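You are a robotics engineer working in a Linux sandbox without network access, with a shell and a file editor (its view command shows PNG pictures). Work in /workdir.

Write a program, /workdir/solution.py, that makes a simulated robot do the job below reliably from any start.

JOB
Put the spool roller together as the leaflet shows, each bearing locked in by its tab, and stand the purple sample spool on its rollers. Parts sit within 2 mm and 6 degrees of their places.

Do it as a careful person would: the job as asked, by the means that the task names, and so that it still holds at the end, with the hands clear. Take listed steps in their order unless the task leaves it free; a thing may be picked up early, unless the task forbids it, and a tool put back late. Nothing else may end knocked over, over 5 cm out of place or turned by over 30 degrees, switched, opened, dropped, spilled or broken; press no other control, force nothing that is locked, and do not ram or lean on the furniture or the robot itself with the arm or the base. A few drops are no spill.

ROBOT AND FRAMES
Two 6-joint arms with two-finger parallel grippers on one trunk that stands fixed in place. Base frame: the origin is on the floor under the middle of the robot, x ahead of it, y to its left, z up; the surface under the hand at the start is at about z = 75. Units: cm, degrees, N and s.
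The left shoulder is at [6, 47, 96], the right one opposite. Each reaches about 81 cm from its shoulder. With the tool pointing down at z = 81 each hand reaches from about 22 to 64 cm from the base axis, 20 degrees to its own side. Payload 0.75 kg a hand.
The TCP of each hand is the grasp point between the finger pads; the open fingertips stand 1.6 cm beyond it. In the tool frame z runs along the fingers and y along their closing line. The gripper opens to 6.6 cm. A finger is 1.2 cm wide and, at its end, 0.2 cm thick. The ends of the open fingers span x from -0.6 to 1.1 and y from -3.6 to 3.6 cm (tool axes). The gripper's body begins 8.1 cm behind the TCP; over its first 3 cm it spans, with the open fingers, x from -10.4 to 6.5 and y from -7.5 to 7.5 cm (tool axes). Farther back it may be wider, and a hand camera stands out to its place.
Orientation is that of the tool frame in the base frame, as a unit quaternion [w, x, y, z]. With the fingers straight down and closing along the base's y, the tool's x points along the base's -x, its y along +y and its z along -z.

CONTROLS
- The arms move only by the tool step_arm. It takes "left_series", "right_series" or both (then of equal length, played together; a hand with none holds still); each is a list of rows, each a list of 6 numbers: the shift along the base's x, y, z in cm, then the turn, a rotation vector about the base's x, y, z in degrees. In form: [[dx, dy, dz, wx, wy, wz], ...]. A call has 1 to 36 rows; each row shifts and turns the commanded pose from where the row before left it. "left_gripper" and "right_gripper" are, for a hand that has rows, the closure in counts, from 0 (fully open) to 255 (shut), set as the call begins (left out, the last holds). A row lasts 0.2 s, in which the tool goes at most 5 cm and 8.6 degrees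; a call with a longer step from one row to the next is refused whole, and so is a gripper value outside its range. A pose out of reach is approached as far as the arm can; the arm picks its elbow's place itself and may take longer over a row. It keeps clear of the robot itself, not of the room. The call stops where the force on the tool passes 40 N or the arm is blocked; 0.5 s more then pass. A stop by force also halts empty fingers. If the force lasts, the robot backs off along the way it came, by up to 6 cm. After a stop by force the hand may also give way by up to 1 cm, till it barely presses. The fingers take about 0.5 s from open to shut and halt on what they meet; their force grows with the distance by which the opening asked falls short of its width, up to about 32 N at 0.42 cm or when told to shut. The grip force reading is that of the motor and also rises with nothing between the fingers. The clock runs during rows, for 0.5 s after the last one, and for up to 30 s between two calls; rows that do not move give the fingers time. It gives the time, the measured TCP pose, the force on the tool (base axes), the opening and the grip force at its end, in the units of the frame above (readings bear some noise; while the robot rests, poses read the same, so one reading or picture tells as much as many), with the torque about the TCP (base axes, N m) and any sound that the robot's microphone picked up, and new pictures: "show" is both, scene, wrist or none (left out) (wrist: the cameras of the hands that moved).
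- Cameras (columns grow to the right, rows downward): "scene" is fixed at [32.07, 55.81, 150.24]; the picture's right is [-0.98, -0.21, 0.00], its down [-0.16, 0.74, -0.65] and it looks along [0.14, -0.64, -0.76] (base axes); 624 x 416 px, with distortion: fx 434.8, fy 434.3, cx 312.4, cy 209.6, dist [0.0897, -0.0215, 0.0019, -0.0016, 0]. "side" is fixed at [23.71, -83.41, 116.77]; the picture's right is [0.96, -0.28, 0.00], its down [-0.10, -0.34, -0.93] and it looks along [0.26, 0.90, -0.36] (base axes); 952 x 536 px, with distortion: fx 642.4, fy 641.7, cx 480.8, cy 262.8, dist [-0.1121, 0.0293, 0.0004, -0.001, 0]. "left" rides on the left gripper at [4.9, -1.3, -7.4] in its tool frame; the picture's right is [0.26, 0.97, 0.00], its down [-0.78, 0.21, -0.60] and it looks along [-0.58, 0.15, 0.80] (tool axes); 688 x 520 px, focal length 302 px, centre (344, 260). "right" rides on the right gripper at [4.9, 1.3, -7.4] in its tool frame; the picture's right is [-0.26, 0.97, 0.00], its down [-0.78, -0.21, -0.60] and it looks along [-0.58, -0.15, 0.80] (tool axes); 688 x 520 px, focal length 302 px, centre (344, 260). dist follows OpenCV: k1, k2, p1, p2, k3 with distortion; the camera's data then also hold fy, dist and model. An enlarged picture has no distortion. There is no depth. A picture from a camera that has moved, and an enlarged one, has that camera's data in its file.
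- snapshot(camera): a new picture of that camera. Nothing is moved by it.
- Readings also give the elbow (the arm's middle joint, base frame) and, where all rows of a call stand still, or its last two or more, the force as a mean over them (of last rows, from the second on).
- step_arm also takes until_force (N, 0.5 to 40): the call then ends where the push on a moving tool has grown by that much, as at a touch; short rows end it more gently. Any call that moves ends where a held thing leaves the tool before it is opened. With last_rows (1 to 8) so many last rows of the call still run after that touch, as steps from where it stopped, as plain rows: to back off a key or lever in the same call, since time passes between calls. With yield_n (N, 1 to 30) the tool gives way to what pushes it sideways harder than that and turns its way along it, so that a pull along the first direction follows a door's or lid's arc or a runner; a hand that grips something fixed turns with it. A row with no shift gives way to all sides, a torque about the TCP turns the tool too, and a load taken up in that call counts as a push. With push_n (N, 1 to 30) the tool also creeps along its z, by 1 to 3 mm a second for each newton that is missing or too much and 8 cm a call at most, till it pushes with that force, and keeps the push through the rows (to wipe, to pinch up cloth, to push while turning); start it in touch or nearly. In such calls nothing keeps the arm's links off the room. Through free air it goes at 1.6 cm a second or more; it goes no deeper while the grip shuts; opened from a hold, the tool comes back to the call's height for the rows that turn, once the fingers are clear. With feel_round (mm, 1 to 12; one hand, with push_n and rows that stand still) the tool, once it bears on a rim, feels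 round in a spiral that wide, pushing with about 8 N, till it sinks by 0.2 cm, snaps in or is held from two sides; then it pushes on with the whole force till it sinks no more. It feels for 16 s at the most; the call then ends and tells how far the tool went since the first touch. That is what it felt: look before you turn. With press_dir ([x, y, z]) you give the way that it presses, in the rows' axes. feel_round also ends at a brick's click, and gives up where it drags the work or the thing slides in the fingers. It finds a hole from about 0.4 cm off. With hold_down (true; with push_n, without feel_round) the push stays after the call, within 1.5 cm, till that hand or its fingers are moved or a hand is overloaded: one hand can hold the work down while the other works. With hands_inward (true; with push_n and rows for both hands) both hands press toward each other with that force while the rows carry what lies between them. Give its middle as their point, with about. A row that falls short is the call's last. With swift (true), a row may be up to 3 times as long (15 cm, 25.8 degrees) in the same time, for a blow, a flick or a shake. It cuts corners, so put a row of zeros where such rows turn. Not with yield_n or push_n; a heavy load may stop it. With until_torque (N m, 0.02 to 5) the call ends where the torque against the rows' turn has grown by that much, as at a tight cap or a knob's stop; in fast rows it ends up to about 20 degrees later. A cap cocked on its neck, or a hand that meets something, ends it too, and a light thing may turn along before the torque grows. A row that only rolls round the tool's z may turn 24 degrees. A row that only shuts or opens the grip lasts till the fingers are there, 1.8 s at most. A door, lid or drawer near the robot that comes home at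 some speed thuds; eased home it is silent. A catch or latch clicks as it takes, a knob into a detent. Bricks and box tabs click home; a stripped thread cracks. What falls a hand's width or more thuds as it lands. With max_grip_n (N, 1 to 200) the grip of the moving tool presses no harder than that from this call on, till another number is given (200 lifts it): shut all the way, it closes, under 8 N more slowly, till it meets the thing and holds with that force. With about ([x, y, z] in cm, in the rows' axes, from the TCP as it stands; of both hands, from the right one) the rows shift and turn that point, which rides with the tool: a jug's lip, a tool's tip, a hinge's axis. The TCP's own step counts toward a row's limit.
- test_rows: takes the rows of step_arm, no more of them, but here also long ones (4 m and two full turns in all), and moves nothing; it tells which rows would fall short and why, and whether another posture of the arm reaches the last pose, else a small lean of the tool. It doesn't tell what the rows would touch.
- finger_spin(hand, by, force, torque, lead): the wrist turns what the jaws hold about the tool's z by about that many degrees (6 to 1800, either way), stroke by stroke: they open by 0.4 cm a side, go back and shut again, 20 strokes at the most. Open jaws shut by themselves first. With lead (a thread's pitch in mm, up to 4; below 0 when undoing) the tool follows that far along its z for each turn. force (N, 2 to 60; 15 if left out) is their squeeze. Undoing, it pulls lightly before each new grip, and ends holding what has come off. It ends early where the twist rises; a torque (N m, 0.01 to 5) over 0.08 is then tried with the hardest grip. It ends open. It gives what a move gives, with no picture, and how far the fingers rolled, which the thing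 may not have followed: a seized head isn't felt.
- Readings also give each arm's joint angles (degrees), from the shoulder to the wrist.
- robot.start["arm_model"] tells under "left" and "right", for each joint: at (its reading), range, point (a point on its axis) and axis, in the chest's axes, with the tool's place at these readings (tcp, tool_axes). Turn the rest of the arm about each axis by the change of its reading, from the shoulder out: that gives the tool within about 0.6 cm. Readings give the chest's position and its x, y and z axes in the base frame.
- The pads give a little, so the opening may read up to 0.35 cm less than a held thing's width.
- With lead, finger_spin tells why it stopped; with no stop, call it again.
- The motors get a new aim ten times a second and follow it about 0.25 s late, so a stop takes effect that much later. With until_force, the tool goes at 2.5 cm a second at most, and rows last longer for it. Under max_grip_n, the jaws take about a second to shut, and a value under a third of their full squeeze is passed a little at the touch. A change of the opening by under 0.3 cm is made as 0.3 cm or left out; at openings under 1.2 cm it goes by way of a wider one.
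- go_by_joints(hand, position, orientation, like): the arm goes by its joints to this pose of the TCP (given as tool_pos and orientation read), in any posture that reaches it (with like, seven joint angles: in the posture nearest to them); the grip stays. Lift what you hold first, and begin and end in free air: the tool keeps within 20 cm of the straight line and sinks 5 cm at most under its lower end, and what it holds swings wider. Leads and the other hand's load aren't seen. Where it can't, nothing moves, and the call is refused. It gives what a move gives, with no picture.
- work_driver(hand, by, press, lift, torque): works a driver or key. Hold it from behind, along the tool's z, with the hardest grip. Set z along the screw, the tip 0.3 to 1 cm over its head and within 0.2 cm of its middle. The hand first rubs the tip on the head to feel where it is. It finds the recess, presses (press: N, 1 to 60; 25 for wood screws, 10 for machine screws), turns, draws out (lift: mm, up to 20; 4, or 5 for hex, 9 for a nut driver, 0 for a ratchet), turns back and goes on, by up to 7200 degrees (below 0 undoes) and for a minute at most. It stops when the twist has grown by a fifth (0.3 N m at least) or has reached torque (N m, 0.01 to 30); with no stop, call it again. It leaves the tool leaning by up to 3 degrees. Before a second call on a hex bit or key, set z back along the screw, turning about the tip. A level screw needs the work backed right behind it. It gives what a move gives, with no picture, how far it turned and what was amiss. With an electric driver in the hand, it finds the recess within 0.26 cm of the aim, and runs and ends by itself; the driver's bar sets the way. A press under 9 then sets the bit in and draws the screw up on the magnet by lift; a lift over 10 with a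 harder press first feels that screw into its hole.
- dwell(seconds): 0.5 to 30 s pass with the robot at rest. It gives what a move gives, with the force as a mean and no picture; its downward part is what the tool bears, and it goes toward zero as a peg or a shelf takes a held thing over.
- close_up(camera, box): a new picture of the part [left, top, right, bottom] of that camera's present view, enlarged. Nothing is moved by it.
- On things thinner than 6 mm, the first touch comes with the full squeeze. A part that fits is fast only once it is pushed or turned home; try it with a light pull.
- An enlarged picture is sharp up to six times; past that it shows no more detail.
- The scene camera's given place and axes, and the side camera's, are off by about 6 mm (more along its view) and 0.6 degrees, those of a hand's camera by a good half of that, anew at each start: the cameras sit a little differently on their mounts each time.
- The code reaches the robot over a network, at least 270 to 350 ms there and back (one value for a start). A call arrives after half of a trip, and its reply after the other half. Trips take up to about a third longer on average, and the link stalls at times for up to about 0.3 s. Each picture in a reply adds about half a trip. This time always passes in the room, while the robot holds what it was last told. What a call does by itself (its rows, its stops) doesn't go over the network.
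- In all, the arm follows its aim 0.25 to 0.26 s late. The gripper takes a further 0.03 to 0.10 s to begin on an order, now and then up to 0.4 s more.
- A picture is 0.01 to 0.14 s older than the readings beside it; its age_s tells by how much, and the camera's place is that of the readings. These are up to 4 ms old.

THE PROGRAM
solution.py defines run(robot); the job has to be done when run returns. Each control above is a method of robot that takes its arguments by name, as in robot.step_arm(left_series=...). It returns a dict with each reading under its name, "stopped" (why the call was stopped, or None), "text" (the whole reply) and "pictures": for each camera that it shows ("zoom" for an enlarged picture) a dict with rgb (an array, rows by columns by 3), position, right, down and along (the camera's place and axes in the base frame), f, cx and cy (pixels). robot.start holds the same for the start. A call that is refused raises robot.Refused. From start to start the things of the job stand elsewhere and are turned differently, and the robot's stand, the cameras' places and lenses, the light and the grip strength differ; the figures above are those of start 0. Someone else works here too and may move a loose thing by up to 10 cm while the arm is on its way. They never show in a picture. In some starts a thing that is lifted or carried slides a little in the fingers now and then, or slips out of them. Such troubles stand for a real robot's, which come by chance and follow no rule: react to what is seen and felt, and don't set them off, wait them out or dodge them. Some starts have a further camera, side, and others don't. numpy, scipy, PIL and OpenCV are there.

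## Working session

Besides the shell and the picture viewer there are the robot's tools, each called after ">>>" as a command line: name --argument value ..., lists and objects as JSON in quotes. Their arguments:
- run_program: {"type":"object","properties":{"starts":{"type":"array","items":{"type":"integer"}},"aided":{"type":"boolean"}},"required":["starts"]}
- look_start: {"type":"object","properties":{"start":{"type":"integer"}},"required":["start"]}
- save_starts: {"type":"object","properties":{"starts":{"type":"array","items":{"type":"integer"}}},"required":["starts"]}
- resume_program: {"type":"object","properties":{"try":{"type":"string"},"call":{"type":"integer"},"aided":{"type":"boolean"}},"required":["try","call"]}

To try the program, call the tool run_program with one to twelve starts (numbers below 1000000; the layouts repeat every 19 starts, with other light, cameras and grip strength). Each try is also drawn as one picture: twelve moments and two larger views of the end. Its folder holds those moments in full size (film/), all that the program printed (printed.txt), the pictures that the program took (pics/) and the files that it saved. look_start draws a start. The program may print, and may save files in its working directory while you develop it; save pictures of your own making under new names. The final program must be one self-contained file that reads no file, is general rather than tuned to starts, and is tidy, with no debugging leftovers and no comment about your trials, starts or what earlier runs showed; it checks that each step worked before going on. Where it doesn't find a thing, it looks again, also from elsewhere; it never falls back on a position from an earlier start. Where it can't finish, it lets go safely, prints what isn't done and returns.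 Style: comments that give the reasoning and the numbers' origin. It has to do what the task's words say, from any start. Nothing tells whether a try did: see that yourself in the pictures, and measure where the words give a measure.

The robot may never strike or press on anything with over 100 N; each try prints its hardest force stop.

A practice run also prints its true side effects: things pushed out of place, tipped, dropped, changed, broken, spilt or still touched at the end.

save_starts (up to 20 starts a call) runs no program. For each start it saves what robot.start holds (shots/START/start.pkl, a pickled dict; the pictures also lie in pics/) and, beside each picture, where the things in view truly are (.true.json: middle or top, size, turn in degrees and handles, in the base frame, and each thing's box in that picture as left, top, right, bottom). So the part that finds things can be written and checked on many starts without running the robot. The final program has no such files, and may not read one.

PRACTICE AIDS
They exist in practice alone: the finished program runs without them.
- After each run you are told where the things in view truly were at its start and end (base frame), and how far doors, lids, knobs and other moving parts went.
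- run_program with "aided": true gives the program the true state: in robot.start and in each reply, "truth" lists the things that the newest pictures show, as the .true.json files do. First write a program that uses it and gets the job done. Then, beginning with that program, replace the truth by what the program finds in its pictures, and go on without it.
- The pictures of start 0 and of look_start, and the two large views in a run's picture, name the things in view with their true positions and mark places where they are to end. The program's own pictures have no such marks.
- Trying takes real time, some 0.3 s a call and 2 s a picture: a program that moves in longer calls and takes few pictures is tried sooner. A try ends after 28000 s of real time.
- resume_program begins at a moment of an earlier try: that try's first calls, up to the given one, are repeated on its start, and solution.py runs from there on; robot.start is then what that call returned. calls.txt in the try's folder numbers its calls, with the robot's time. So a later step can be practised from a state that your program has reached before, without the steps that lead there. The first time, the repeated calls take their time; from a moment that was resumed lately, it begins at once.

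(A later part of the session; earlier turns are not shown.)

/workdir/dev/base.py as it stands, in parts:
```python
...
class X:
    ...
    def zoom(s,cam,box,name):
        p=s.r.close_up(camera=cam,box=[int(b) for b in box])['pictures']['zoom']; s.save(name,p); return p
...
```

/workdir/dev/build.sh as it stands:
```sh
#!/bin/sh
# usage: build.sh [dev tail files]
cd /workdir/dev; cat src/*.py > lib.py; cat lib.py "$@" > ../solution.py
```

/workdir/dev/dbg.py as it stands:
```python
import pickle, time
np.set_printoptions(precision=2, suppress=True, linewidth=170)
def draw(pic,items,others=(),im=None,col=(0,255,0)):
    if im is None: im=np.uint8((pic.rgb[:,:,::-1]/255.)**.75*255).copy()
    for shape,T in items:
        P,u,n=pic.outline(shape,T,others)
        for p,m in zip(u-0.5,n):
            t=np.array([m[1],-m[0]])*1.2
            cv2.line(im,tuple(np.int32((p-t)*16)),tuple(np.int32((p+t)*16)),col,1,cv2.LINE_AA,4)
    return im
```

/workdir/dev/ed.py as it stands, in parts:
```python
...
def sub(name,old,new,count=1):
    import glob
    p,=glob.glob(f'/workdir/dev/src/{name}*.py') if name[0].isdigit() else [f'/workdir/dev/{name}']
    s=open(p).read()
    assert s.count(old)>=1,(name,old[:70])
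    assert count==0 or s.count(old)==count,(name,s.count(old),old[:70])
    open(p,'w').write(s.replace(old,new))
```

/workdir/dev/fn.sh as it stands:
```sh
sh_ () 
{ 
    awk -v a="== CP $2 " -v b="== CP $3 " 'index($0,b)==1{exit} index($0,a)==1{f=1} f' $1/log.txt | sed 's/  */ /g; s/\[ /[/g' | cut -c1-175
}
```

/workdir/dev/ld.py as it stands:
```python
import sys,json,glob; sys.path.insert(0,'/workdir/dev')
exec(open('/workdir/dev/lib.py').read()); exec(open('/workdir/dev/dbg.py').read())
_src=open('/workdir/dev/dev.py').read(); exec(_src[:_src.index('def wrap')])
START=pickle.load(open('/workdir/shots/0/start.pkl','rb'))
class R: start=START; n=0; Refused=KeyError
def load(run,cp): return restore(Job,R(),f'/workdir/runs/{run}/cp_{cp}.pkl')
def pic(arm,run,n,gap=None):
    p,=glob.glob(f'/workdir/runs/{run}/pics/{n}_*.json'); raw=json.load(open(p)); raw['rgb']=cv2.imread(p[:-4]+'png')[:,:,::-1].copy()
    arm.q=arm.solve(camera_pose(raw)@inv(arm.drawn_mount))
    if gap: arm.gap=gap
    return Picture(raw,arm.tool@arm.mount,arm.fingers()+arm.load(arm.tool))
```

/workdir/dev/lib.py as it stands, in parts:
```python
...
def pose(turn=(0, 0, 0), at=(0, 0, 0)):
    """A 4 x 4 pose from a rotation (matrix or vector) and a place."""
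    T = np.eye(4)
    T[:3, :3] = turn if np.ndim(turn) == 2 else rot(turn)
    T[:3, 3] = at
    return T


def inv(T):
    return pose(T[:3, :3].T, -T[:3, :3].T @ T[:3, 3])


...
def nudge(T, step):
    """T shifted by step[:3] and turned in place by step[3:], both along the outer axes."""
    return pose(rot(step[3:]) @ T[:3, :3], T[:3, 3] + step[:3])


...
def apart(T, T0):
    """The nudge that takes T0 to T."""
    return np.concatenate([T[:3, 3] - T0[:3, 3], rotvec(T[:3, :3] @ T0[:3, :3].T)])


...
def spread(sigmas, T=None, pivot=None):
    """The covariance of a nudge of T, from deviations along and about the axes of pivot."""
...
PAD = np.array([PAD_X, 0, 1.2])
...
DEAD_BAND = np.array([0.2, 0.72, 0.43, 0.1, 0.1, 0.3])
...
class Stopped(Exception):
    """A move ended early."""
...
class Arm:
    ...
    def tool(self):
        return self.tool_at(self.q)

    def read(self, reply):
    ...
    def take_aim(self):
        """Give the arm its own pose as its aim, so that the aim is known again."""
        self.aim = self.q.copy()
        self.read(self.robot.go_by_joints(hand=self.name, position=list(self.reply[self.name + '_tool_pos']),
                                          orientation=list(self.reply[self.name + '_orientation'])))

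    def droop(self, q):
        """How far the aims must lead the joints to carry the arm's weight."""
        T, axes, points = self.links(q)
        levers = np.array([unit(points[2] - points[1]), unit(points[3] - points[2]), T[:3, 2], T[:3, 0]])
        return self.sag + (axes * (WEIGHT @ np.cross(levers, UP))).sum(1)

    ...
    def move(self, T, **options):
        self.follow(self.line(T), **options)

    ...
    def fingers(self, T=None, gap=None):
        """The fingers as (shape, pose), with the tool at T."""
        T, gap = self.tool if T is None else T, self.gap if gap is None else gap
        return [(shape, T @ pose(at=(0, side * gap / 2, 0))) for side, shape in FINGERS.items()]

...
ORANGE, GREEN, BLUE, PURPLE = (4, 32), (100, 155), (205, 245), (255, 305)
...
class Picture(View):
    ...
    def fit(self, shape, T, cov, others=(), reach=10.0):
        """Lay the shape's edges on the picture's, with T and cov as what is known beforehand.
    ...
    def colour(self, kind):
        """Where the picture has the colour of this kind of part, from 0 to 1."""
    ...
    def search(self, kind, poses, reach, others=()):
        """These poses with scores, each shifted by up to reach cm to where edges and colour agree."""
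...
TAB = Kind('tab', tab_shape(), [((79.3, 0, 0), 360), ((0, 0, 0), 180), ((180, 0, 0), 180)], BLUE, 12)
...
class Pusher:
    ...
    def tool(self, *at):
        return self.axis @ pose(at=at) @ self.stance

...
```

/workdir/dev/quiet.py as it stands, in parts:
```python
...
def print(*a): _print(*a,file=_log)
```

View /tmp/m.png

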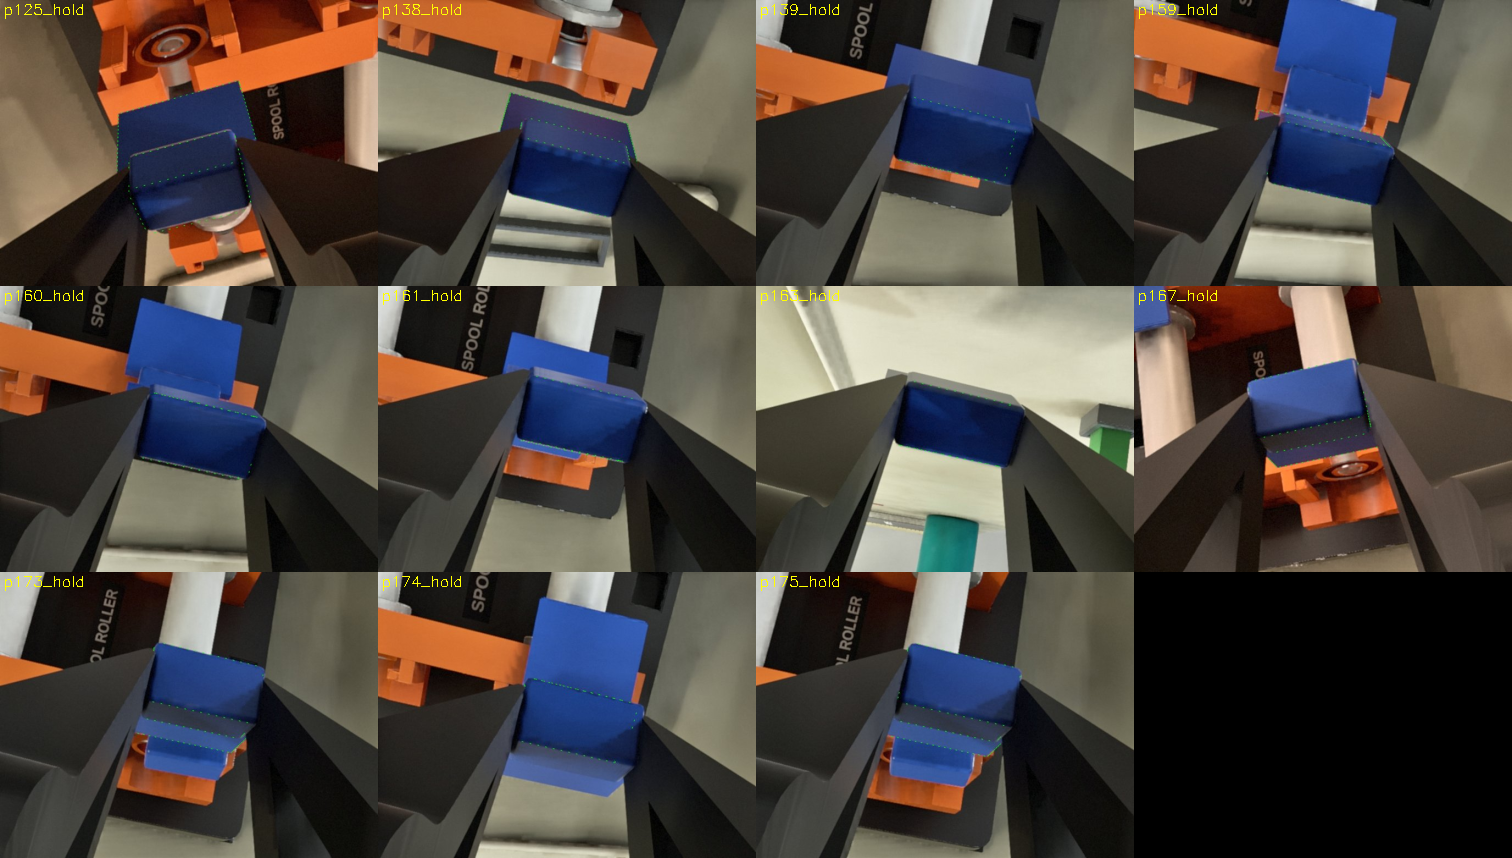

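```bash
cd /workdir/runs; python3 - <<'E'
import glob,re,numpy as np,collections
np.set_printoptions(precision=2,suppress=True,linewidth=170)
st=collections.defaultdict(list)
for f in sorted(glob.glob('0[12][019]_start*/log.txt')):
    if f<'019': continue
    kind=None;first=False
    for l in open(f):
        if l.startswith(' take'): kind=l.split()[3]; first=True
        if l.startswith('  hold') and 'raw' in l:
            v=[np.array(x.split(),float) for x in re.findall(r'\[([^\]]*)\]',l)[:2]]
            m=re.search(r'sh ([\d.]+) vw ([\d.]+) col ([\d.]+)',l); sp=re.search(r'sp ([\d.]+)',l)
            st[kind].append((*v[1],float(m[1]),float(m[3]),float(sp[1]) if sp else 0))
            if first and (np.abs(v[0][:3]).max()>.27 or np.abs(v[0][3:]).max()>4 or float(m[1])<.75): print(f[:11],kind,v[0],v[1],m[0],l.split()[-1])
            first=False
for k,v in st.items():
    v=np.array(v); print(k,len(v),'med',np.median(v,0),'sd',1.48*np.median(np.abs(v-np.median(v,0)),0),'minshare',np.sort(v[:,6])[:4])
E
```

```text
Traceback (most recent call last):
  File "<stdin>", line 12, in <module>
TypeError: 'NoneType' object is not subscriptable
```

```bash
cd /workdir/runs; cat > /tmp/h.py <<'E'
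import glob,re,sys,numpy as np,collections
np.set_printoptions(precision=2,suppress=True,linewidth=170)
st=collections.defaultdict(list)
for f in sorted(sum((glob.glob(a+'*/log.txt') for a in sys.argv[1:]),[])):
    kind=None;first=False
    for l in open(f):
        if l.startswith(' take'): kind=l.split()[3]; first=True
        m=re.search(r'sh ([\d.]+) vw ([\d.]+) col ([\d.]+)',l)
        if l.startswith('  hold') and 'raw' in l and m:
            v=[np.array(x.split(),float) for x in re.findall(r'\[([^\]]*)\]',l)[:2]]
            sp=re.search(r'sp ([\d.]+)',l)
            st[kind].append((*v[1],float(m[1]),float(m[3]),float(sp[1]) if sp else 0))
            if first and (np.abs(v[0][:3]).max()>.27 or np.abs(v[0][3:]).max()>4 or float(m[1])<.75): print(f[:11],kind,v[0],v[1],m[0],l.split()[-1])
            first=False
for k,v in st.items():
    v=np.array(v); print(k,len(v),'med',np.median(v,0),'sd',1.48*np.median(np.abs(v-np.median(v,0)),0),'minshare',np.sort(v[:,6])[:4])
E
python3 /tmp/h.py 019 020 021
```

```text
020_start10 bearing [-0.13  0.02  0.1  -0.8   1.23  0.75] [-0.23 -0.02  0.26 -0.2   0.26  0.32] sh 0.67 vw 0.66 col 0.91 p167_hold
021_start75 roller [ 0.22  0.02  0.05 -0.02 -0.29  0.03] [ 0.19 -0.04 -0.26 -0.01 -4.26  1.04] sh 0.67 vw 0.81 col 0.88 p067_hold
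021_start75 tab [ -2.32   0.04   0.55  -0.54 -31.14   0.4 ] [-0.04  0.06  0.   -0.91 -1.37 -0.05] sh 0.78 vw 0.68 col 0.87 p138_hold
021_start75 tab [-0.64 -0.02 -0.09  0.04 -9.32 -0.44] [-0.08 -0.04  0.06  0.8   0.15 -0.07] sh 0.91 vw 0.48 col 0.95 p159_hold
021_start75 tab [ 0.93  0.02  1.87  0.73 27.01 -0.3 ] [-0.07  0.    0.17  0.59 -1.06 -0.27] sh 0.97 vw 0.42 col 0.91 p173_hold
base 13 med [-0.01  0.01 -0.01  0.17 -0.05 -0.03  0.94  0.86  0.  ] sd [0.07 0.01 0.04 0.24 0.3  0.13 0.04 0.1  0.  ] minshare [0.84 0.84 0.88 0.89]
frame 40 med [ 0.    0.   -0.01 -0.1   0.01  0.04  0.94  0.98  0.  ] sd [0.05 0.05 0.02 0.86 0.25 0.14 0.03 0.03 0.  ] minshare [0.89 0.9  0.91 0.91]
roller 28 med [-0.04  0.    0.04  0.   -0.41  0.03  0.89  0.7   0.01] sd [0.09 0.01 0.05 0.05 0.31 0.13 0.03 0.12 0.02] minshare [0.67 0.82 0.82 0.82]
bearing 58 med [-0.04  0.    0.06  0.01  0.45  0.01  0.82  1.    0.34] sd [0.06 0.03 0.04 0.3  0.4  0.61 0.01 0.   0.45] minshare [0.67 0.78 0.79 0.79]
tab 38 med [-0.04  0.    0.03  0.08 -0.08 -0.11  0.89  0.94  0.  ] sd [0.07 0.07 0.11 1.02 1.08 0.42 0.1  0.07 0.  ] minshare [0.73 0.76 0.77 0.78]
guide 2 med [-0.12 -0.07 -0.03  0.97 -0.9   0.15  0.89  0.95  0.01] sd [0.07 0.01 0.07 0.33 0.12 0.26 0.   0.05 0.01] minshare [0.89 0.89]
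spool 2 med [-0.06  0.01  0.06  0.09 -0.53 -0.18  0.95  0.69  0.  ] sd [0.04 0.01 0.05 0.   0.42 0.55 0.01 0.21 0.  ] minshare [0.95 0.96]
```

```bash
cd /workdir/runs; cat > /tmp/z.py <<'E'
import cv2,sys,numpy as np
def crop(f,box,s):
    im=cv2.imread(f); x0,y0,x1,y1=box
    return cv2.resize(im[y0:y1,x0:x1],None,fx=s,fy=s,interpolation=cv2.INTER_CUBIC)
E
python3 - <<'E'
import cv2,glob,numpy as np,sys
sys.path.insert(0,'/tmp'); from z import crop
def rawof(run,name):
    a=cv2.imread(glob.glob(f'{run}/{name}*.jpg')[0]); a=cv2.resize(a,(43,32),interpolation=cv2.INTER_AREA).astype(float)
    best=min(glob.glob(run+'/pics/*zoom.png'),key=lambda f:np.abs(cv2.resize(np.uint8((cv2.imread(f)/255.)**.75*255),(43,32),interpolation=cv2.INTER_AREA)-a).mean())
    print(name,best); return best
g=lambda im:np.uint8((im/255.)**.6*255)
a=g(crop(rawof('021_start75','p135'),(200,120,520,520),2))
b=g(crop(rawof('021_start75','p128'),(120,60,560,410),2))
b=cv2.copyMakeBorder(b,0,100,0,0,0)
cv2.imwrite('/tmp/m.png',np.hstack([a,b]))
E
```

```text
p135 021_start75/pics/633_zoom.png
p128 021_start75/pics/622_zoom.png
```

View /tmp/m.png

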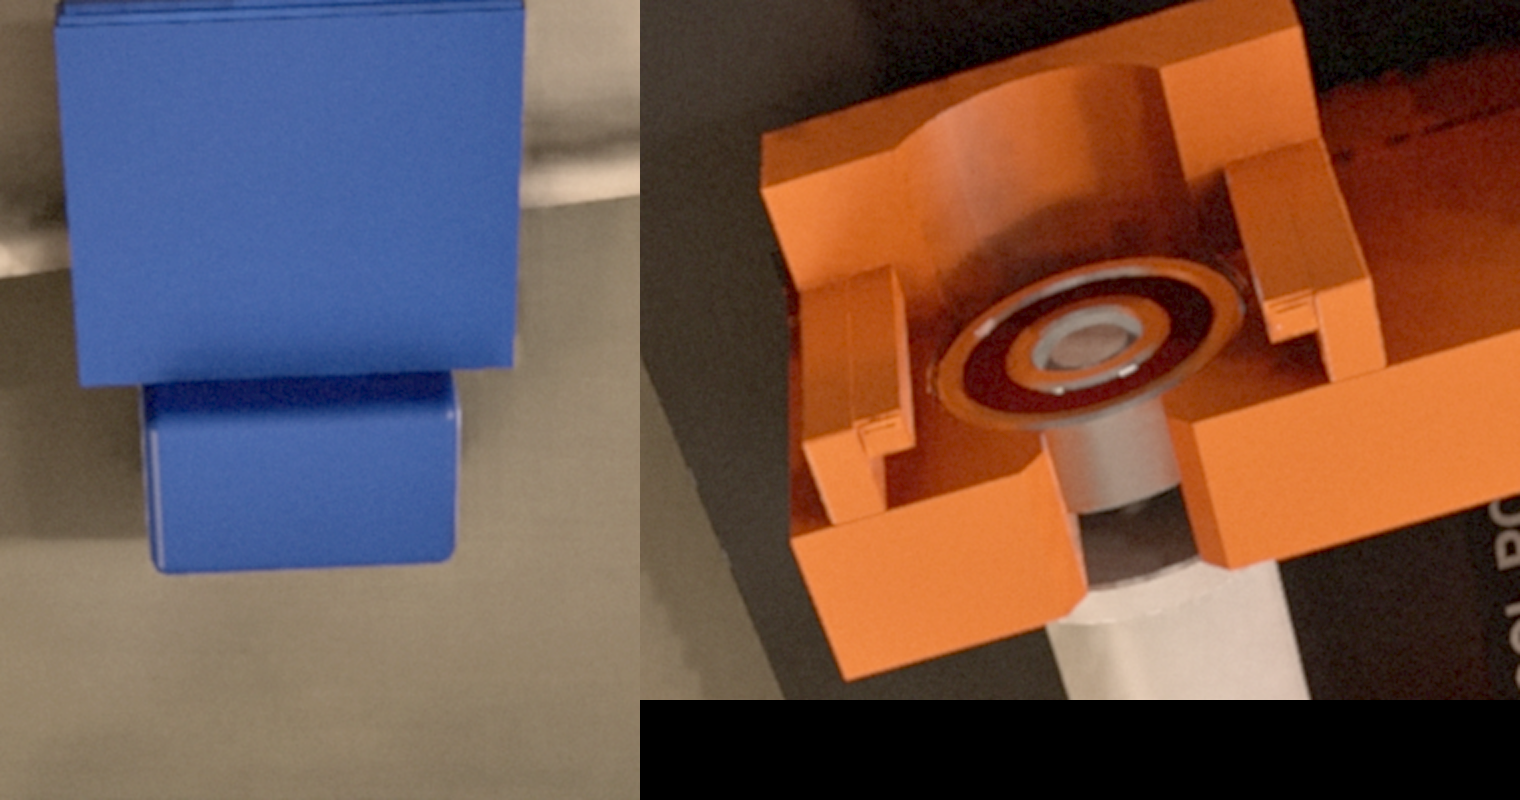

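```bash
cd /workdir/runs; grep -l . */log.txt | wc -l; grep -H -B2 'FIND AGAIN' 01[6-9]*/log.txt 020*/log.txt | grep -E 'FIND|look' | sed 's/  */ /g' | cut -c1-150 | head -30; . ../dev/fn.sh; sh_ 021_start67 96 140 | cut -c1-150| head -14; sh_ 021_start68 127 169 | cut -c1-150 | head -16; sed -n 106,112p 021_start67/calls.txt; sed -n 136,140p 021_start68/calls.txt
```

```text
50
019_start10/log.txt: FIND AGAIN frame [30.8 -4.21 76.77]
019_start8/log.txt- look base False [42.91 -0.7 75.64] [0. 0. 0. 0. 0. 0.] share 0.57 view 0.76 p025_look_base
019_start8/log.txt: FIND AGAIN base [42.91 -0.7 75.64]
019_start8/log.txt- look bearing False [28.96 18.04 77.98] [0. 0. 0. 0. 0. 0.] share 0.69 view 1.00 p088_look_bearing
019_start8/log.txt: FIND AGAIN bearing [28.96 18.04 77.98]
020_start0/log.txt: FIND AGAIN bearing [46.57 -8.14 78.79]
020_start0/log.txt- look tab False [ 42.78 -33.79 75.91] [0. 0. 0. 0. 0. 0.] sh 0.98 vw 0.73 col 0.00 p201_look_tab
020_start0/log.txt: FIND AGAIN tab [ 42.78 -33.79 75.91]
020_start0/log.txt- look tab False [ 42.79 -33.41 77.2 ] [0. 0. 0. 0. 0. 0.] sh 0.51 vw 0.85 col 0.76 p203_look_tab
020_start0/log.txt: FIND AGAIN tab [ 42.79 -33.41 77.2 ]
020_start0/log.txt- look tab False [ 42.75 -33.83 75.88] [0. 0. 0. 0. 0. 0.] sh 1.00 vw 0.82 col 0.00 p207_look_tab
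020_start0/log.txt: FIND AGAIN tab [ 42.75 -33.83 75.88]
020_start0/log.txt- look tab False [ 43.14 -33.31 77.17] [0. 0. 0. 0. 0. 0.] sh 0.53 vw 0.83 col 0.74 p212_look_tab
020_start0/log.txt: FIND AGAIN tab [ 43.14 -33.31 77.17]
020_start0/log.txt- look tab False [ 42.36 -34.08 75.89] [0. 0. 0. 0. 0. 0.] sh 0.99 vw 0.79 col 0.00 p214_look_tab
020_start0/log.txt: FIND AGAIN tab [ 42.36 -34.08 75.89]
020_start0/log.txt- look tab False [ 43.06 -33.44 77.2 ] [0. 0. 0. 0. 0. 0.] sh 0.52 vw 0.85 col 0.75 p218_look_tab
020_start0/log.txt: FIND AGAIN tab [ 43.06 -33.44 77.2 ]
020_start0/log.txt- look tab False [ 42.36 -34.05 75.96] [0. 0. 0. 0. 0. 0.] sh 1.00 vw 0.52 col 0.00 p222_look_tab
020_start0/log.txt: FIND AGAIN tab [ 42.36 -34.05 75.96]
020_start0/log.txt- look tab False [ 43.07 -33.46 77.2 ] [0. 0. 0. 0. 0. 0.] sh 0.55 vw 0.85 col 0.76 p227_look_tab
020_start0/log.txt: FIND AGAIN tab [ 43.07 -33.46 77.2 ]
020_start0/log.txt- look tab False [ 42.3 -33.92 75.91] [0. 0. 0. 0. 0. 0.] sh 1.00 vw 0.62 col 0.00 p230_look_tab
020_start0/log.txt: FIND AGAIN tab [ 42.3 -33.92 75.91]
020_start0/log.txt- look tab True [ 42.86 -33.25 77.2 ] [-0.48 0.17 0.24 0.3 5.35 -2.28] sh 0.76 vw 0.59 col 1.00 p235_look_tab
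020_start0/log.txt- look tab False [ 42.86 -33.25 77.2 ] [0. 0. 0. 0. 0. 0.] sh 0.50 vw 0.88 col 0.75 p236_look_tab
020_start0/log.txt: FIND AGAIN tab [ 42.86 -33.25 77.2 ]
020_start1/log.txt- look tab True [ 42.82 -12.38 75.87] [ 0.02 -0.13 0.05 -0.57 -0.28 -0.14] sh 0.93 vw 0.96 col 1.00 p158_look_tab
020_start1/log.txt- look tab False [ 42.82 -12.38 75.87] [0. 0. 0. 0. 0. 0.] sh 0.99 vw 1.00 col 0.35 p159_look_tab
020_start1/log.txt: FIND AGAIN tab [ 42.82 -12.38 75.87]
== CP 96 place_base t 207 cpu 29 pics 57
 look base True [52.95 -8.3 75.66] [0.08 0.26 0. -1.84 1.45 0.35] sp 0.39 sh 0.99 vw 0.85 col 0.96 p027_look_base
 take 99 right base cost 3.8 w 6.06 gap 6.60 lean 15 [52.95 -8.3 75.66]
 last look 0.78 p028_lastlook
 STOPPED 111 stopped in row 7 (right hand): the held thing left the tool; the commanded pose is now the measured one
Trying again: stopped in row 7 (right hand): the held thing left the tool; the commanded pose is now the measured one
== CP 112 place_base t 233 cpu 30 pics 60
 recover 112 [(0.0, array([-0.14, 0.19, -1.53, -0.46, 0.35, 0.2 ]))]
 FIND AGAIN base [52.74 -8.29 75.65]
 recognise right base YES [52.43 -8.86 75.71] sp 0.23 sh 0.85 vw 1.00 col 0.98 p029_rec_base_y
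 scan right [52.74 -8.29 76. ] t 237 cpu 31 []
 look base True [52.47 -8.71 75.66] [0.02 0.11 0. -1.3 1.2 0.32] sp 0.24 sh 0.99 vw 0.81 col 0.98 p030_look_base
 take 119 right base cost 4.2 w 6.06 gap 6.60 lean 15 [52.47 -8.71 75.66]
 last look 0.96 p031_lastlook
== CP 127 place_base t 265 cpu 29 pics 65
== CP 127 build_in frame t 265 cpu 29 pics 65
 look frame True [45.48 19.56 77.9 ] [0.01 0.01 0. 0.09 -0.01 0.07] sp 0.06 sh 0.91 vw 0.91 col 1.00 p034_look_frame
 take 130 left frame cost 1.5 w 1.13 gap 2.33 lean 0 [45.48 19.56 77.9 ]
 last look 1.00 p035_lastlook
 STOPPED 139 stopped in row 8 (left hand): the held thing left the tool; the commanded pose is now the measured one
Trying again: stopped in row 8 (left hand): the held thing left the tool; the commanded pose is now the measured one
== CP 140 build_in frame t 287 cpu 31 pics 68
 recover 140 [(0.0, array([-0. , 0.06, -2.24, -0.24, 0.2 , 0.2 ]))]
 FIND AGAIN frame [45.38 19.64 77.9 ]
 recognise left frame YES [45.4 19.56 77.9 ] sp 0.08 sh 0.94 vw 0.98 col 1.00 p036_rec_frame_y
 scan left [45.38 19.64 76. ] t 291 cpu 32 []
 look frame True [45.42 19.54 77.89] [0.02 -0.04 -0. -0.3 -0.13 0.04] sp 0.09 sh 0.95 vw 0.99 col 0.98 p037_look_frame
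 take 147 left frame cost 1.5 w 1.13 gap 2.33 lean 0 [45.42 19.54 77.89]
 last look 0.97 p038_lastlook
 took gap 1.05 miss [0.09 0. 0.02 0. 0.06 0. ]
106 223.7 s step_arm
107 225.3 s step_arm
108 226.6 s step_arm
109 227.8 s step_arm
110 229.7 s step_arm
111 232.1 s step_arm
112 233.3 s go_by_joints
136 280.5 s step_arm
137 281.7 s step_arm
138 283.5 s step_arm
139 285.8 s step_arm
140 286.8 s go_by_joints
```

```bash
cd /workdir/runs; for r in 020* 021*; do echo $r $(grep go_by $r/calls.txt | cut -d' ' -f1); done; cat ../dev/ed.py; . ../dev/fn.sh; sh_ 021_start57 453 548 | cut -c1-130 | sed 's/\] \[[^]]*\] \[[^]]*\]$/]/'
```

```text
020_start0 1 2
020_start1 1 2
020_start10 1 2 386 1113 1122
020_start11 1 2
020_start8 1 2
020_start9 1 2
021_start57 1 2
021_start58 1 2
021_start62 1 2 389 398 400 402 404 406 409
021_start65 1 2
021_start67 1 2 112
021_start68 1 2 140
021_start74 1 2 519 528 530 532 534 536 538 540
021_start75 1 2
import sys
def sub(name,old,new,count=1):
    import glob
    p,=glob.glob(f'/workdir/dev/src/{name}*.py') if name[0].isdigit() else [f'/workdir/dev/{name}']
    s=open(p).read()
    assert s.count(old)>=1,(name,old[:70])
    assert count==0 or s.count(old)==count,(name,s.count(old),old[:70])
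    open(p,'w').write(s.replace(old,new))
== CP 453 push_home bearing t 928 cpu 64 pics 135
 assembly 455 left True [-0.12 -0.1 0.01 -0.05 0.08 -0.4 ] z 75.01 whole 0.81 sp 0.14 sh 0.91 vw 0.53 col 0.95 p091_asm
 sits 456 left bearing True [-0.01 0.2 -0. -0.18 -0. 0.44] out 1.65 sp 0.61 sh 0.80 vw 1.00 col 1.00 p092_sits
 assembly 458 right True [0.02 0.12 -0. 0.22 0.03 0.7 ] z 75.00 whole 0.88 sp 0.08 sh 0.95 vw 0.54 col 0.88 p093_asm
 sits 459 right bearing True [0.01 0.17 0.01 -0.19 -0. -0.68] out 1.62 sp 0.73 sh 0.88 vw 1.00 col 1.00 p094_sits
 push 0.14 0 0.3 -> 1.96 [-0.04 2.02 0.09] [-0.03 1.9 0.08]
 push 0.3 0 0.3 -> 1.58 [-0.09 1.7 0.08] [0.12 1.47 0. ]
 push 0.3 0 0.3 -> 1.19 [-0. 1.39 -0.02] [0.01 0.99 0.04]
 push 0.14 0 0.3 -> 1.00 [0.05 1.26 -0.06] [0.08 0.74 -0.02]
 push 0.14 0 0.3 -> 0.84 [0. 1.09 0.01] [-0.02 0.6 0.04]
 push 0.14 0 0.3 -> 0.73 [-0.01 0.9 -0.09] [-0.12 0.57 -0.03]
 push 0.14 0 0.3 -> 0.63 [0.1 0.71 0.07] [-0.16 0.55 -0.08]
 push 0.14 0 0.3 -> 0.54 [0.09 0.51 0.03] [0.08 0.57 -0.08]
 push 0.14 0 0.3 -> 0.49 [0.11 0.49 0. ] [0.05 0.5 0.03]
 push 0.14 0 0.3 -> 0.50 [-0.21 0.52 -0.3 ] [-0.09 0.49 0.02]
 push 0.14 0 1 -> 0.39 [-0.16 0.3 -0.02] [-0.03 0.48 0.01]
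 push 0.14 0 0.3 -> 0.38 [-0.07 0.19 0.09] [-0.04 0.56 -0.11]
 push 0.14 0 1 -> 0.34 [0.16 0.18 0.1 ] [-0.09 0.51 0.02]
 push -0.3 0 0 -> 0.53 [-0.12 0.37 -0.1 ] [0.24 0.69 0.02]
 push 0.14 0.12 0.3 -> 0.38 [0.03 0.25 0.15] [0.08 0.51 0.17]
 push 0.14 0.12 0.3 -> 0.35 [0.24 0.19 0.15] [-0.01 0.5 0.08]
 push 0.14 0.12 2 -> 0.34 [0.09 0.22 0.06] [-0.14 0.46 0.12]
 push -0.3 0.12 0 -> 0.47 [-0.39 0.32 0.07] [0.13 0.62 0.08]
 push 0.14 -0.06 0.3 -> 0.34 [0.03 0.14 0.02] [-0. 0.53 -0.01]
 push 0.14 -0.06 0.3 -> 0.32 [0.15 0.15 -0.12] [-0.08 0.49 0.03]
 push 0.14 -0.06 3.5 -> 0.31 [0.2 0.19 -0.14] [-0.09 0.43 0.01]
 push -0.3 -0.06 0 -> 0.48 [-0.41 0.36 -0.09] [0.19 0.6 0.02]
 push 0.14 0.06 0.3 -> 0.24 [0.09 0.13 0.26] [0.02 0.35 0.05]
 push 0.14 0.06 0.3 -> 0.23 [0.2 0.13 -0.03] [-0.07 0.33 -0.08]
 push 0.14 0.06 5 -> 0.24 [0.08 0.22 -0.13] [0.06 0.26 -0.07]
 push -0.3 0.06 0 -> 0.41 [-0.38 0.38 0.15] [0.04 0.43 -0.02]
 assembly 498 left True [-0.04 -0.07 -0.01 0.02 -0.18 -0.63] z 75.00 whole 0.71 sp 0.04 sh 0.90 vw 0.55 col 0.98 p095_asm
 sits 499 left bearing False [0. -1.27 0. -1.01 -0. -0.76] out 0.15 sp 0.69 sh 0.95 vw 0.27 col 1.00 p096_sits
 assembly 502 left True [-0.04 0.03 -0. 0.17 0.21 0.06] z 74.99 whole 0.74 sp 0.11 sh 0.89 vw 0.85 col 0.93 p097_asm
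 sits 503 left bearing True [0.01 -1.3 -0.04 -0.84 0. 0.13] out 0.17 sp 0.70 sh 0.88 vw 0.61 col 1.00 p098_sits
 assembly 504 right True [-0.04 0.13 0.02 -0.3 -0.04 0.69] z 75.01 whole 0.83 sp 0.23 sh 0.92 vw 0.42 col 1.00 p099_asm
 sits 505 right bearing True [0.02 -1.13 0.01 -0.07 -0. -0.29] out 0.30 sp 0.85 sh 0.92 vw 0.70 col 1.00 p100_sits
 assembly 506 left True [0.03 -0.14 -0.01 0.28 0.06 -0.71] z 75.00 whole 0.74 sp 0.08 sh 0.88 vw 0.85 col 0.98 p101_asm
 sits 507 left bearing True [-0. -1.33 -0.04 -0.6 0. -0.35] out 0.14 sp 0.77 sh 0.89 vw 0.49 col 1.00 p102_sits
 assembly 509 right True [-0.03 0.17 0.01 -0.35 -0.01 0.6 ] z 75.01 whole 0.86 sp 0.08 sh 0.94 vw 0.59 col 0.98 p103_asm
 sits 510 right bearing False [0. -1.25 -0. 2.05 -0.01 -0.73] out 1.62 sp 0.80 sh 0.75 vw 0.13 col 1.00 p104_sits
 assembly 513 right True [0.14 -0.16 -0.01 -0.02 -0.23 -0.43] z 75.00 whole 0.89 sp 0.08 sh 0.92 vw 0.70 col 0.90 p105_asm
 sits 514 right bearing True [-0.01 -1.29 -0.01 -0.44 0. 0.21] out 0.17 sp 0.69 sh 0.94 vw 0.58 col 1.00 p106_sits
== CP 514 push_home bearing t 1042 cpu 71 pics 151
 assembly 516 left True [-0.1 -0.06 0. 0.09 0.17 -0.33] z 75.01 whole 0.80 sp 0.27 sh 0.86 vw 0.85 col 0.98 p107_asm
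 sits 517 left bearing True [-0. -1.3 -0.04 -0.48 0. -0.03] out 0.17 sp 0.76 sh 0.90 vw 0.60 col 1.00 p108_sits
 assembly 519 right True [0.04 0.08 -0. 0.06 -0.1 0.58] z 75.01 whole 0.86 sp 0.11 sh 0.93 vw 0.84 col 0.98 p109_asm
 sits 520 right bearing True [-0.01 -1.16 -0.02 -0.29 -0. -0.14] out 0.31 sp 0.85 sh 0.96 vw 0.69 col 1.00 p110_sits
 push 0.14 0 0.3 -> 0.53 [-0.01 0.5 0.12] [0.17 0.55 0.02]
 push 0.14 0 0.3 -> 0.32 [0.03 0.28 -0.11] [-0.01 0.35 -0.07]
 push 0.14 0 0.3 -> 0.18 [-0.11 0.16 -0.14] [-0. 0.19 -0.02]
 push 0.14 0 0.3 -> 0.16 [-0.05 0.11 -0.08] [-0.1 0.22 -0.02]
 push 0.14 0 1 -> 0.18 [0.12 0.08 0.05] [-0.05 0.28 -0.08]
 push -0.3 0 0 -> 0.40 [-0.2 0.31 0.06] [0.19 0.49 0.02]
 assembly 541 left True [-0.08 -0.08 -0. -0.05 0.1 -0.52] z 75.00 whole 0.80 sp 0.26 sh 0.87 vw 0.85 col 0.94 p111_asm
 sits 542 left bearing True [0.01 -1.32 -0.03 -0.69 0. -0.1 ] out 0.15 sp 0.77 sh 0.92 vw 0.56 col 1.00 p112_sits
 assembly 543 right True [0.07 0.08 -0. 0.07 -0.1 0.45] z 75.00 whole 0.81 sp 0.08 sh 0.93 vw 0.84 col 0.96 p113_asm
 sits 544 right bearing True [-0. -1.3 -0.03 -0.22 0. 0.03] out 0.17 sp 0.78 sh 0.91 vw 0.61 col 1.00 p114_sits
 assembly 545 left True [-0.07 -0.09 0. -0.08 0.11 -0.45] z 75.00 whole 0.79 sp 0.26 sh 0.89 vw 0.85 col 0.96 p115_asm
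 sits 546 left bearing True [0.01 -1.29 -0.01 -0.39 -0. -0.54] out 0.17 sp 0.83 sh 0.84 vw 0.48 col 1.00 p116_sits
 assembly 547 right True [0.06 0.09 -0. 0.06 -0.11 0.43] z 75.00 whole 0.86 sp 0.08 sh 0.92 vw 0.86 col 0.96 p117_asm
 sits 548 right bearing True [-0.02 -1.29 -0.03 -0.09 0. 0.48] out 0.18 sp 0.87 sh 0.92 vw 0.48 col 1.00 p118_sits
```

```bash
cd /workdir/dev; cp -r src src_bak3; cat > rawof.py <<'E'
import cv2,glob,numpy as np,functools
@functools.lru_cache(None)
def _thumbs(run):
    return {f:cv2.resize(np.uint8((cv2.imread(f)/255.)**.75*255),(43,32),interpolation=cv2.INTER_AREA).astype(np.float32) for f in glob.glob(f'/workdir/runs/{run}/pics/*zoom.png')}
def rawof(run,name):
    a=cv2.resize(cv2.imread(glob.glob(f'/workdir/runs/{run}/{name}*.jpg')[0]),(43,32),interpolation=cv2.INTER_AREA).astype(np.float32)
    t=_thumbs(run); return min(t,key=lambda f:np.abs(t[f]-a).mean()).split('/')[-1].split('_')[0]
E
python3 - <<'E'
from rawof import *
for run,n,pts in (('021_start75','p138',[(400,215),(330,205),(420,330)]),('021_start57','p121',[(340,215),(400,228),(340,330)])):
    k=rawof(run,n); im=cv2.imread(f'/workdir/runs/{run}/pics/{k}_zoom.png'); h=cv2.cvtColor(cv2.blur(im,(5,5)),cv2.COLOR_BGR2HSV_FULL)
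    print(run,k,[(int(h[y,x,0]*1.406),*map(int,h[y,x,1:])) for x,y in pts])
E
grep -h 'spool' ../runs/021_start65/log.txt | head -3
```

```text
021_start75 651 [(258, 127, 62), (231, 128, 74), (227, 227, 45)]
021_start57 616 [(229, 146, 91), (240, 129, 85), (227, 227, 46)]
  scan left [42. 14. 78.] t 14 cpu 3 ['frame', 'spool', 'base', 'tab', 'guide', 'roller', 'bearing']
  scan right [ 42. -18.  78.] t 21 cpu 4 ['spool', 'base', 'tab', 'guide', 'roller', 'bearing']
  recognise right spool YES [ 36.12 -35.45  82.  ] sp 0.00 sh 0.98 vw 0.97 col 0.89 p006_rec_spool_y
```

```bash
cd /workdir/dev; python3 - <<'E'
from rawof import *
for run in ('021_start65','021_start57','021_start75','021_start68','021_start62','020_start0','020_start1','020_start8'):
    k=rawof(run,glob.glob(f'/workdir/runs/{run}/p*rec_spool_y.jpg')[0].split('/')[-1][:4]); im=cv2.imread(f'/workdir/runs/{run}/pics/{k}_zoom.png'); h=cv2.cvtColor(cv2.blur(im,(3,3)),cv2.COLOR_BGR2HSV_FULL).astype(float)
    hu=h[...,0]*360/256; m=(hu>240)&(hu<320)&(h[...,1]>100)&(h[...,2]>20)
    print(run,np.percentile(hu[m],[1,10,50,90,99]).round())
E
```

```text
021_start65 [257. 260. 262. 263. 264.]
021_start57 [257. 259. 260. 262. 264.]
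021_start75 [271. 274. 277. 285. 295.]
021_start68 [256. 259. 260. 260. 263.]
021_start62 [264. 267. 269. 271. 277.]
020_start0 [255. 259. 262. 262. 263.]
020_start1 [259. 262. 263. 264. 266.]
020_start8 [250. 257. 260. 262. 263.]
```

```bash
cd /workdir/dev; python3 - <<'E'
from ed import sub
# ---- arm
sub('30','''        self.aim = self.q.copy()
        self.sag,''','''        self.aim, self.way = self.q.copy(), np.zeros(6)
        self.sag,''')
sub('30','''        self.aim = self.q.copy()
        self.read(self.robot.go_by''','''        self.aim, self.way = self.q.copy(), np.zeros(6)
        self.read(self.robot.go_by''')
sub('30','''        goal = q + self.droop(q) + bend + DEAD_BAND * np.clip((q - self.q) / 0.1 + bend / DEAD_BAND, -1, 1)
        return [self.aim + (goal - self.aim) * (i + 1) / rows for i in range(rows)] + [goal]
''','''        start = self.take_up_slack((q - self.q) / 0.1 + bend / DEAD_BAND, self.aim)
        goal = q + self.droop(q) + bend + DEAD_BAND * self.way
        return [start + (goal - start) * i / rows for i in range(rows + 1)]
''')
sub('30','''    def pressing(self, T, force, rows=3):''','''    def take_up_slack(self, way, aim):
        """The aim, moved across each joint's dead band to the side that the joint is to go."""
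        before, self.way = self.way, np.clip(way, -1, 1)
        return aim + DEAD_BAND * (self.way - before)

    def pressing(self, T, force, rows=3):''')
sub('30','''            way = np.clip((q - before) / 0.1, -1, 1)
            goal = q + self.droop(q) + DEAD_BAND * way
''','''            ready = self.take_up_slack((q - before) / 0.1, last)
            if not aims and speed <= 1.5:
                # Else the joints would set off one by one, and the hand stray by up to 4 mm.
                aims, last = [ready], ready
            goal = q + self.droop(q) + DEAD_BAND * self.way
''')
sub('30','''        moved = np.abs''','''        if learn and np.abs(slack).max() > 4:
            self.take_aim()
            raise Stopped(f'the {self.name} arm is held back')
        moved = np.abs''')
sub('70','''        if np.abs(arm.aim - arm.q - arm.droop(arm.q)).max() > 3:
            arm.take_aim()
            arm.move(goal)
''','')
# ---- vision
sub('40','(205, 245), (255, 305)','(205, 247), (247, 305)')
sub('40','def steps(self, pixels, normals, reach):\n        """Places and strengths of the colour steps along each normal, within reach pixels."""',
 'def steps(self, pixels, normals, reach, kind):\n        """Places and strengths of the colour steps along each normal, within reach pixels."""')
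sub('40','''        return offsets[1:-1] + np.clip(exact, -0.5, 0.5), np.minimum(middle, 0.8) * peak
''','''        strengths = np.minimum(middle, 0.8) * peak
        if kind and kind.colour in (GREEN, BLUE):
            # Where a small part's colour ends, it is the part's edge and not one behind it.
            inside = cv2.remap(self.colour(kind), lines.astype(np.float32), None, cv2.INTER_LINEAR)
            inside = np.pad(inside, ((0, 0), (2, 2)), 'edge')
            strengths *= 1 + 1.5 * np.abs(inside[:, 6:] - inside[:, :-6])
        return offsets[1:-1] + np.clip(exact, -0.5, 0.5), strengths
''')
sub('40','def fit(self, shape, T, cov, others=(), reach=10.0):','def fit(self, shape, T, cov, others=(), reach=10.0, kind=None):')
sub('40','int(2.5 * width) + 3)','int(2.5 * width) + 3, kind)')
sub('40','self.fit(shape, T, cov, others, reach=width)','self.fit(shape, T, cov, others, width, kind)')
sub('70','others, 6)\n        as_good','others, 6, kind)\n        as_good')
E
./build.sh; cat > /tmp/a.py <<'E'
exec(open('/workdir/dev/ld.py').read())
from rawof import rawof
ims=[]
for run,cp,name,back in (('021_start57',571,'p121',[.03,-.06,.02,.95,2.39,.79]),('021_start57',585,'p123',[-.19,.05,-.01,-1.6,-3.52,-.83]),('021_start57',597,'p125',[0]*6)):
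    b=load(run,cp); a=b.left; a.hold=nudge(a.hold,-np.array(back)); P=pic(a,run,rawof(run,name),2.08)
    T0,pads=a.tool@a.hold,a.tool@pose(at=PAD); cov=spread([.2,.04,.2,2,6,2],T0,pads)
    for k in (None,TAB):
        T,info,sh=P.fit(TAB.shape,T0,cov,a.fingers(),14,k); print(name,k and 1,apart(inv(a.tool)@T,a.hold),(inv(a.tool)@T)[:3,3],sh)
    ims.append(cv2.resize(draw(P,[(TAB.shape,T)],a.fingers())[120:450,180:520],None,fx=1.5,fy=1.5))
cv2.imwrite('/tmp/m.png',np.hstack(ims))
E
python3 /tmp/a.py
```

```text
p121 None [-0.02 -0.05  0.12  0.96  2.43  0.79] [ 0.25 -0.05  4.42] 0.845360824742268
p121 1 [-0.14 -0.02 -0.05 -0.11 -1.61  0.06] [ 0.13 -0.03  4.25] 0.7291666666666666
p123 None [-0.11  0.02 -0.21 -0.51 -4.43 -0.19] [ 0.18 -0.04  4.12] 0.6407766990291263
p123 1 [-0.13  0.04 -0.15 -1.12 -4.16 -0.56] [ 0.16 -0.02  4.18] 0.6947368421052632
p125 None [ 0.   -0.   -0.   -0.02 -0.01 -0.02] [0.11 0.   4.32] 0.7346938775510204
p125 1 [ 0.01 -0.01 -0.03 -0.01 -0.2   0.05] [ 0.12 -0.    4.29] 0.7040816326530612
```

View /tmp/m.png

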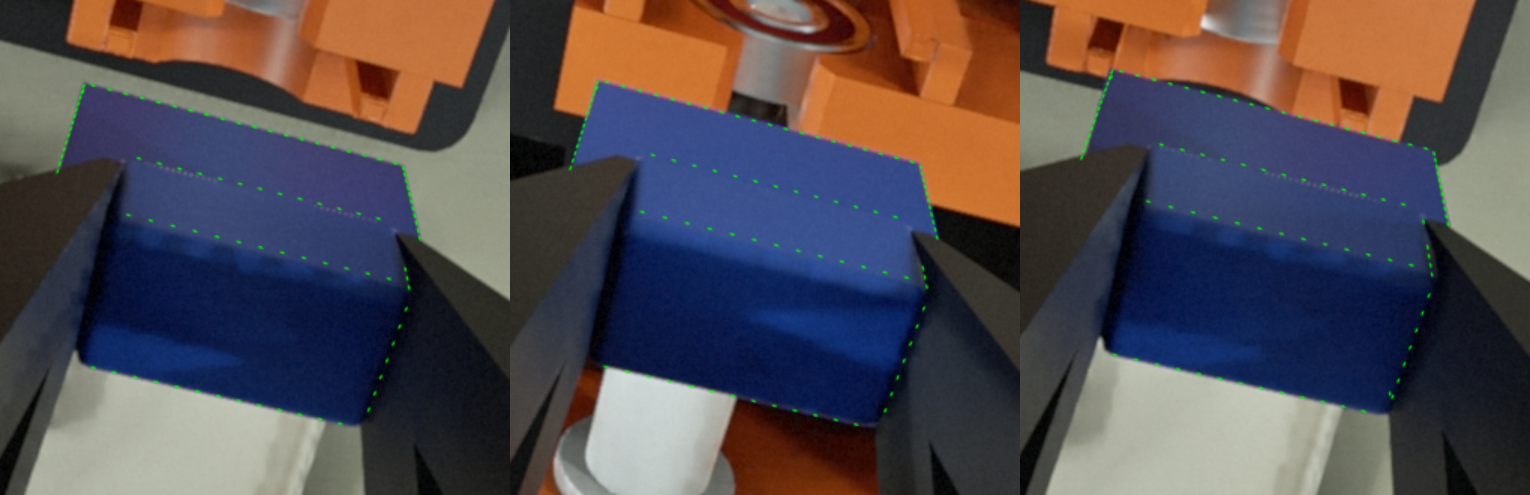

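```bash
cd /workdir/dev; python3 - <<'E'
import sys; sys.path.insert(0,'/tmp')
from z import crop
from rawof import *
g=lambda im:np.uint8((im/255.)**.55*255)
a=g(crop('/workdir/runs/021_start75/pics/633_zoom.png',(215,105,315,155),7))
k=rawof('021_start75','p174'); b=g(crop(f'/workdir/runs/021_start75/pics/{k}_zoom.png',(400,20,520,80),5.834))[:350,:700]
cv2.imwrite('/tmp/m.png',np.hstack([a,b]))
E
```

```text
(no output)
```

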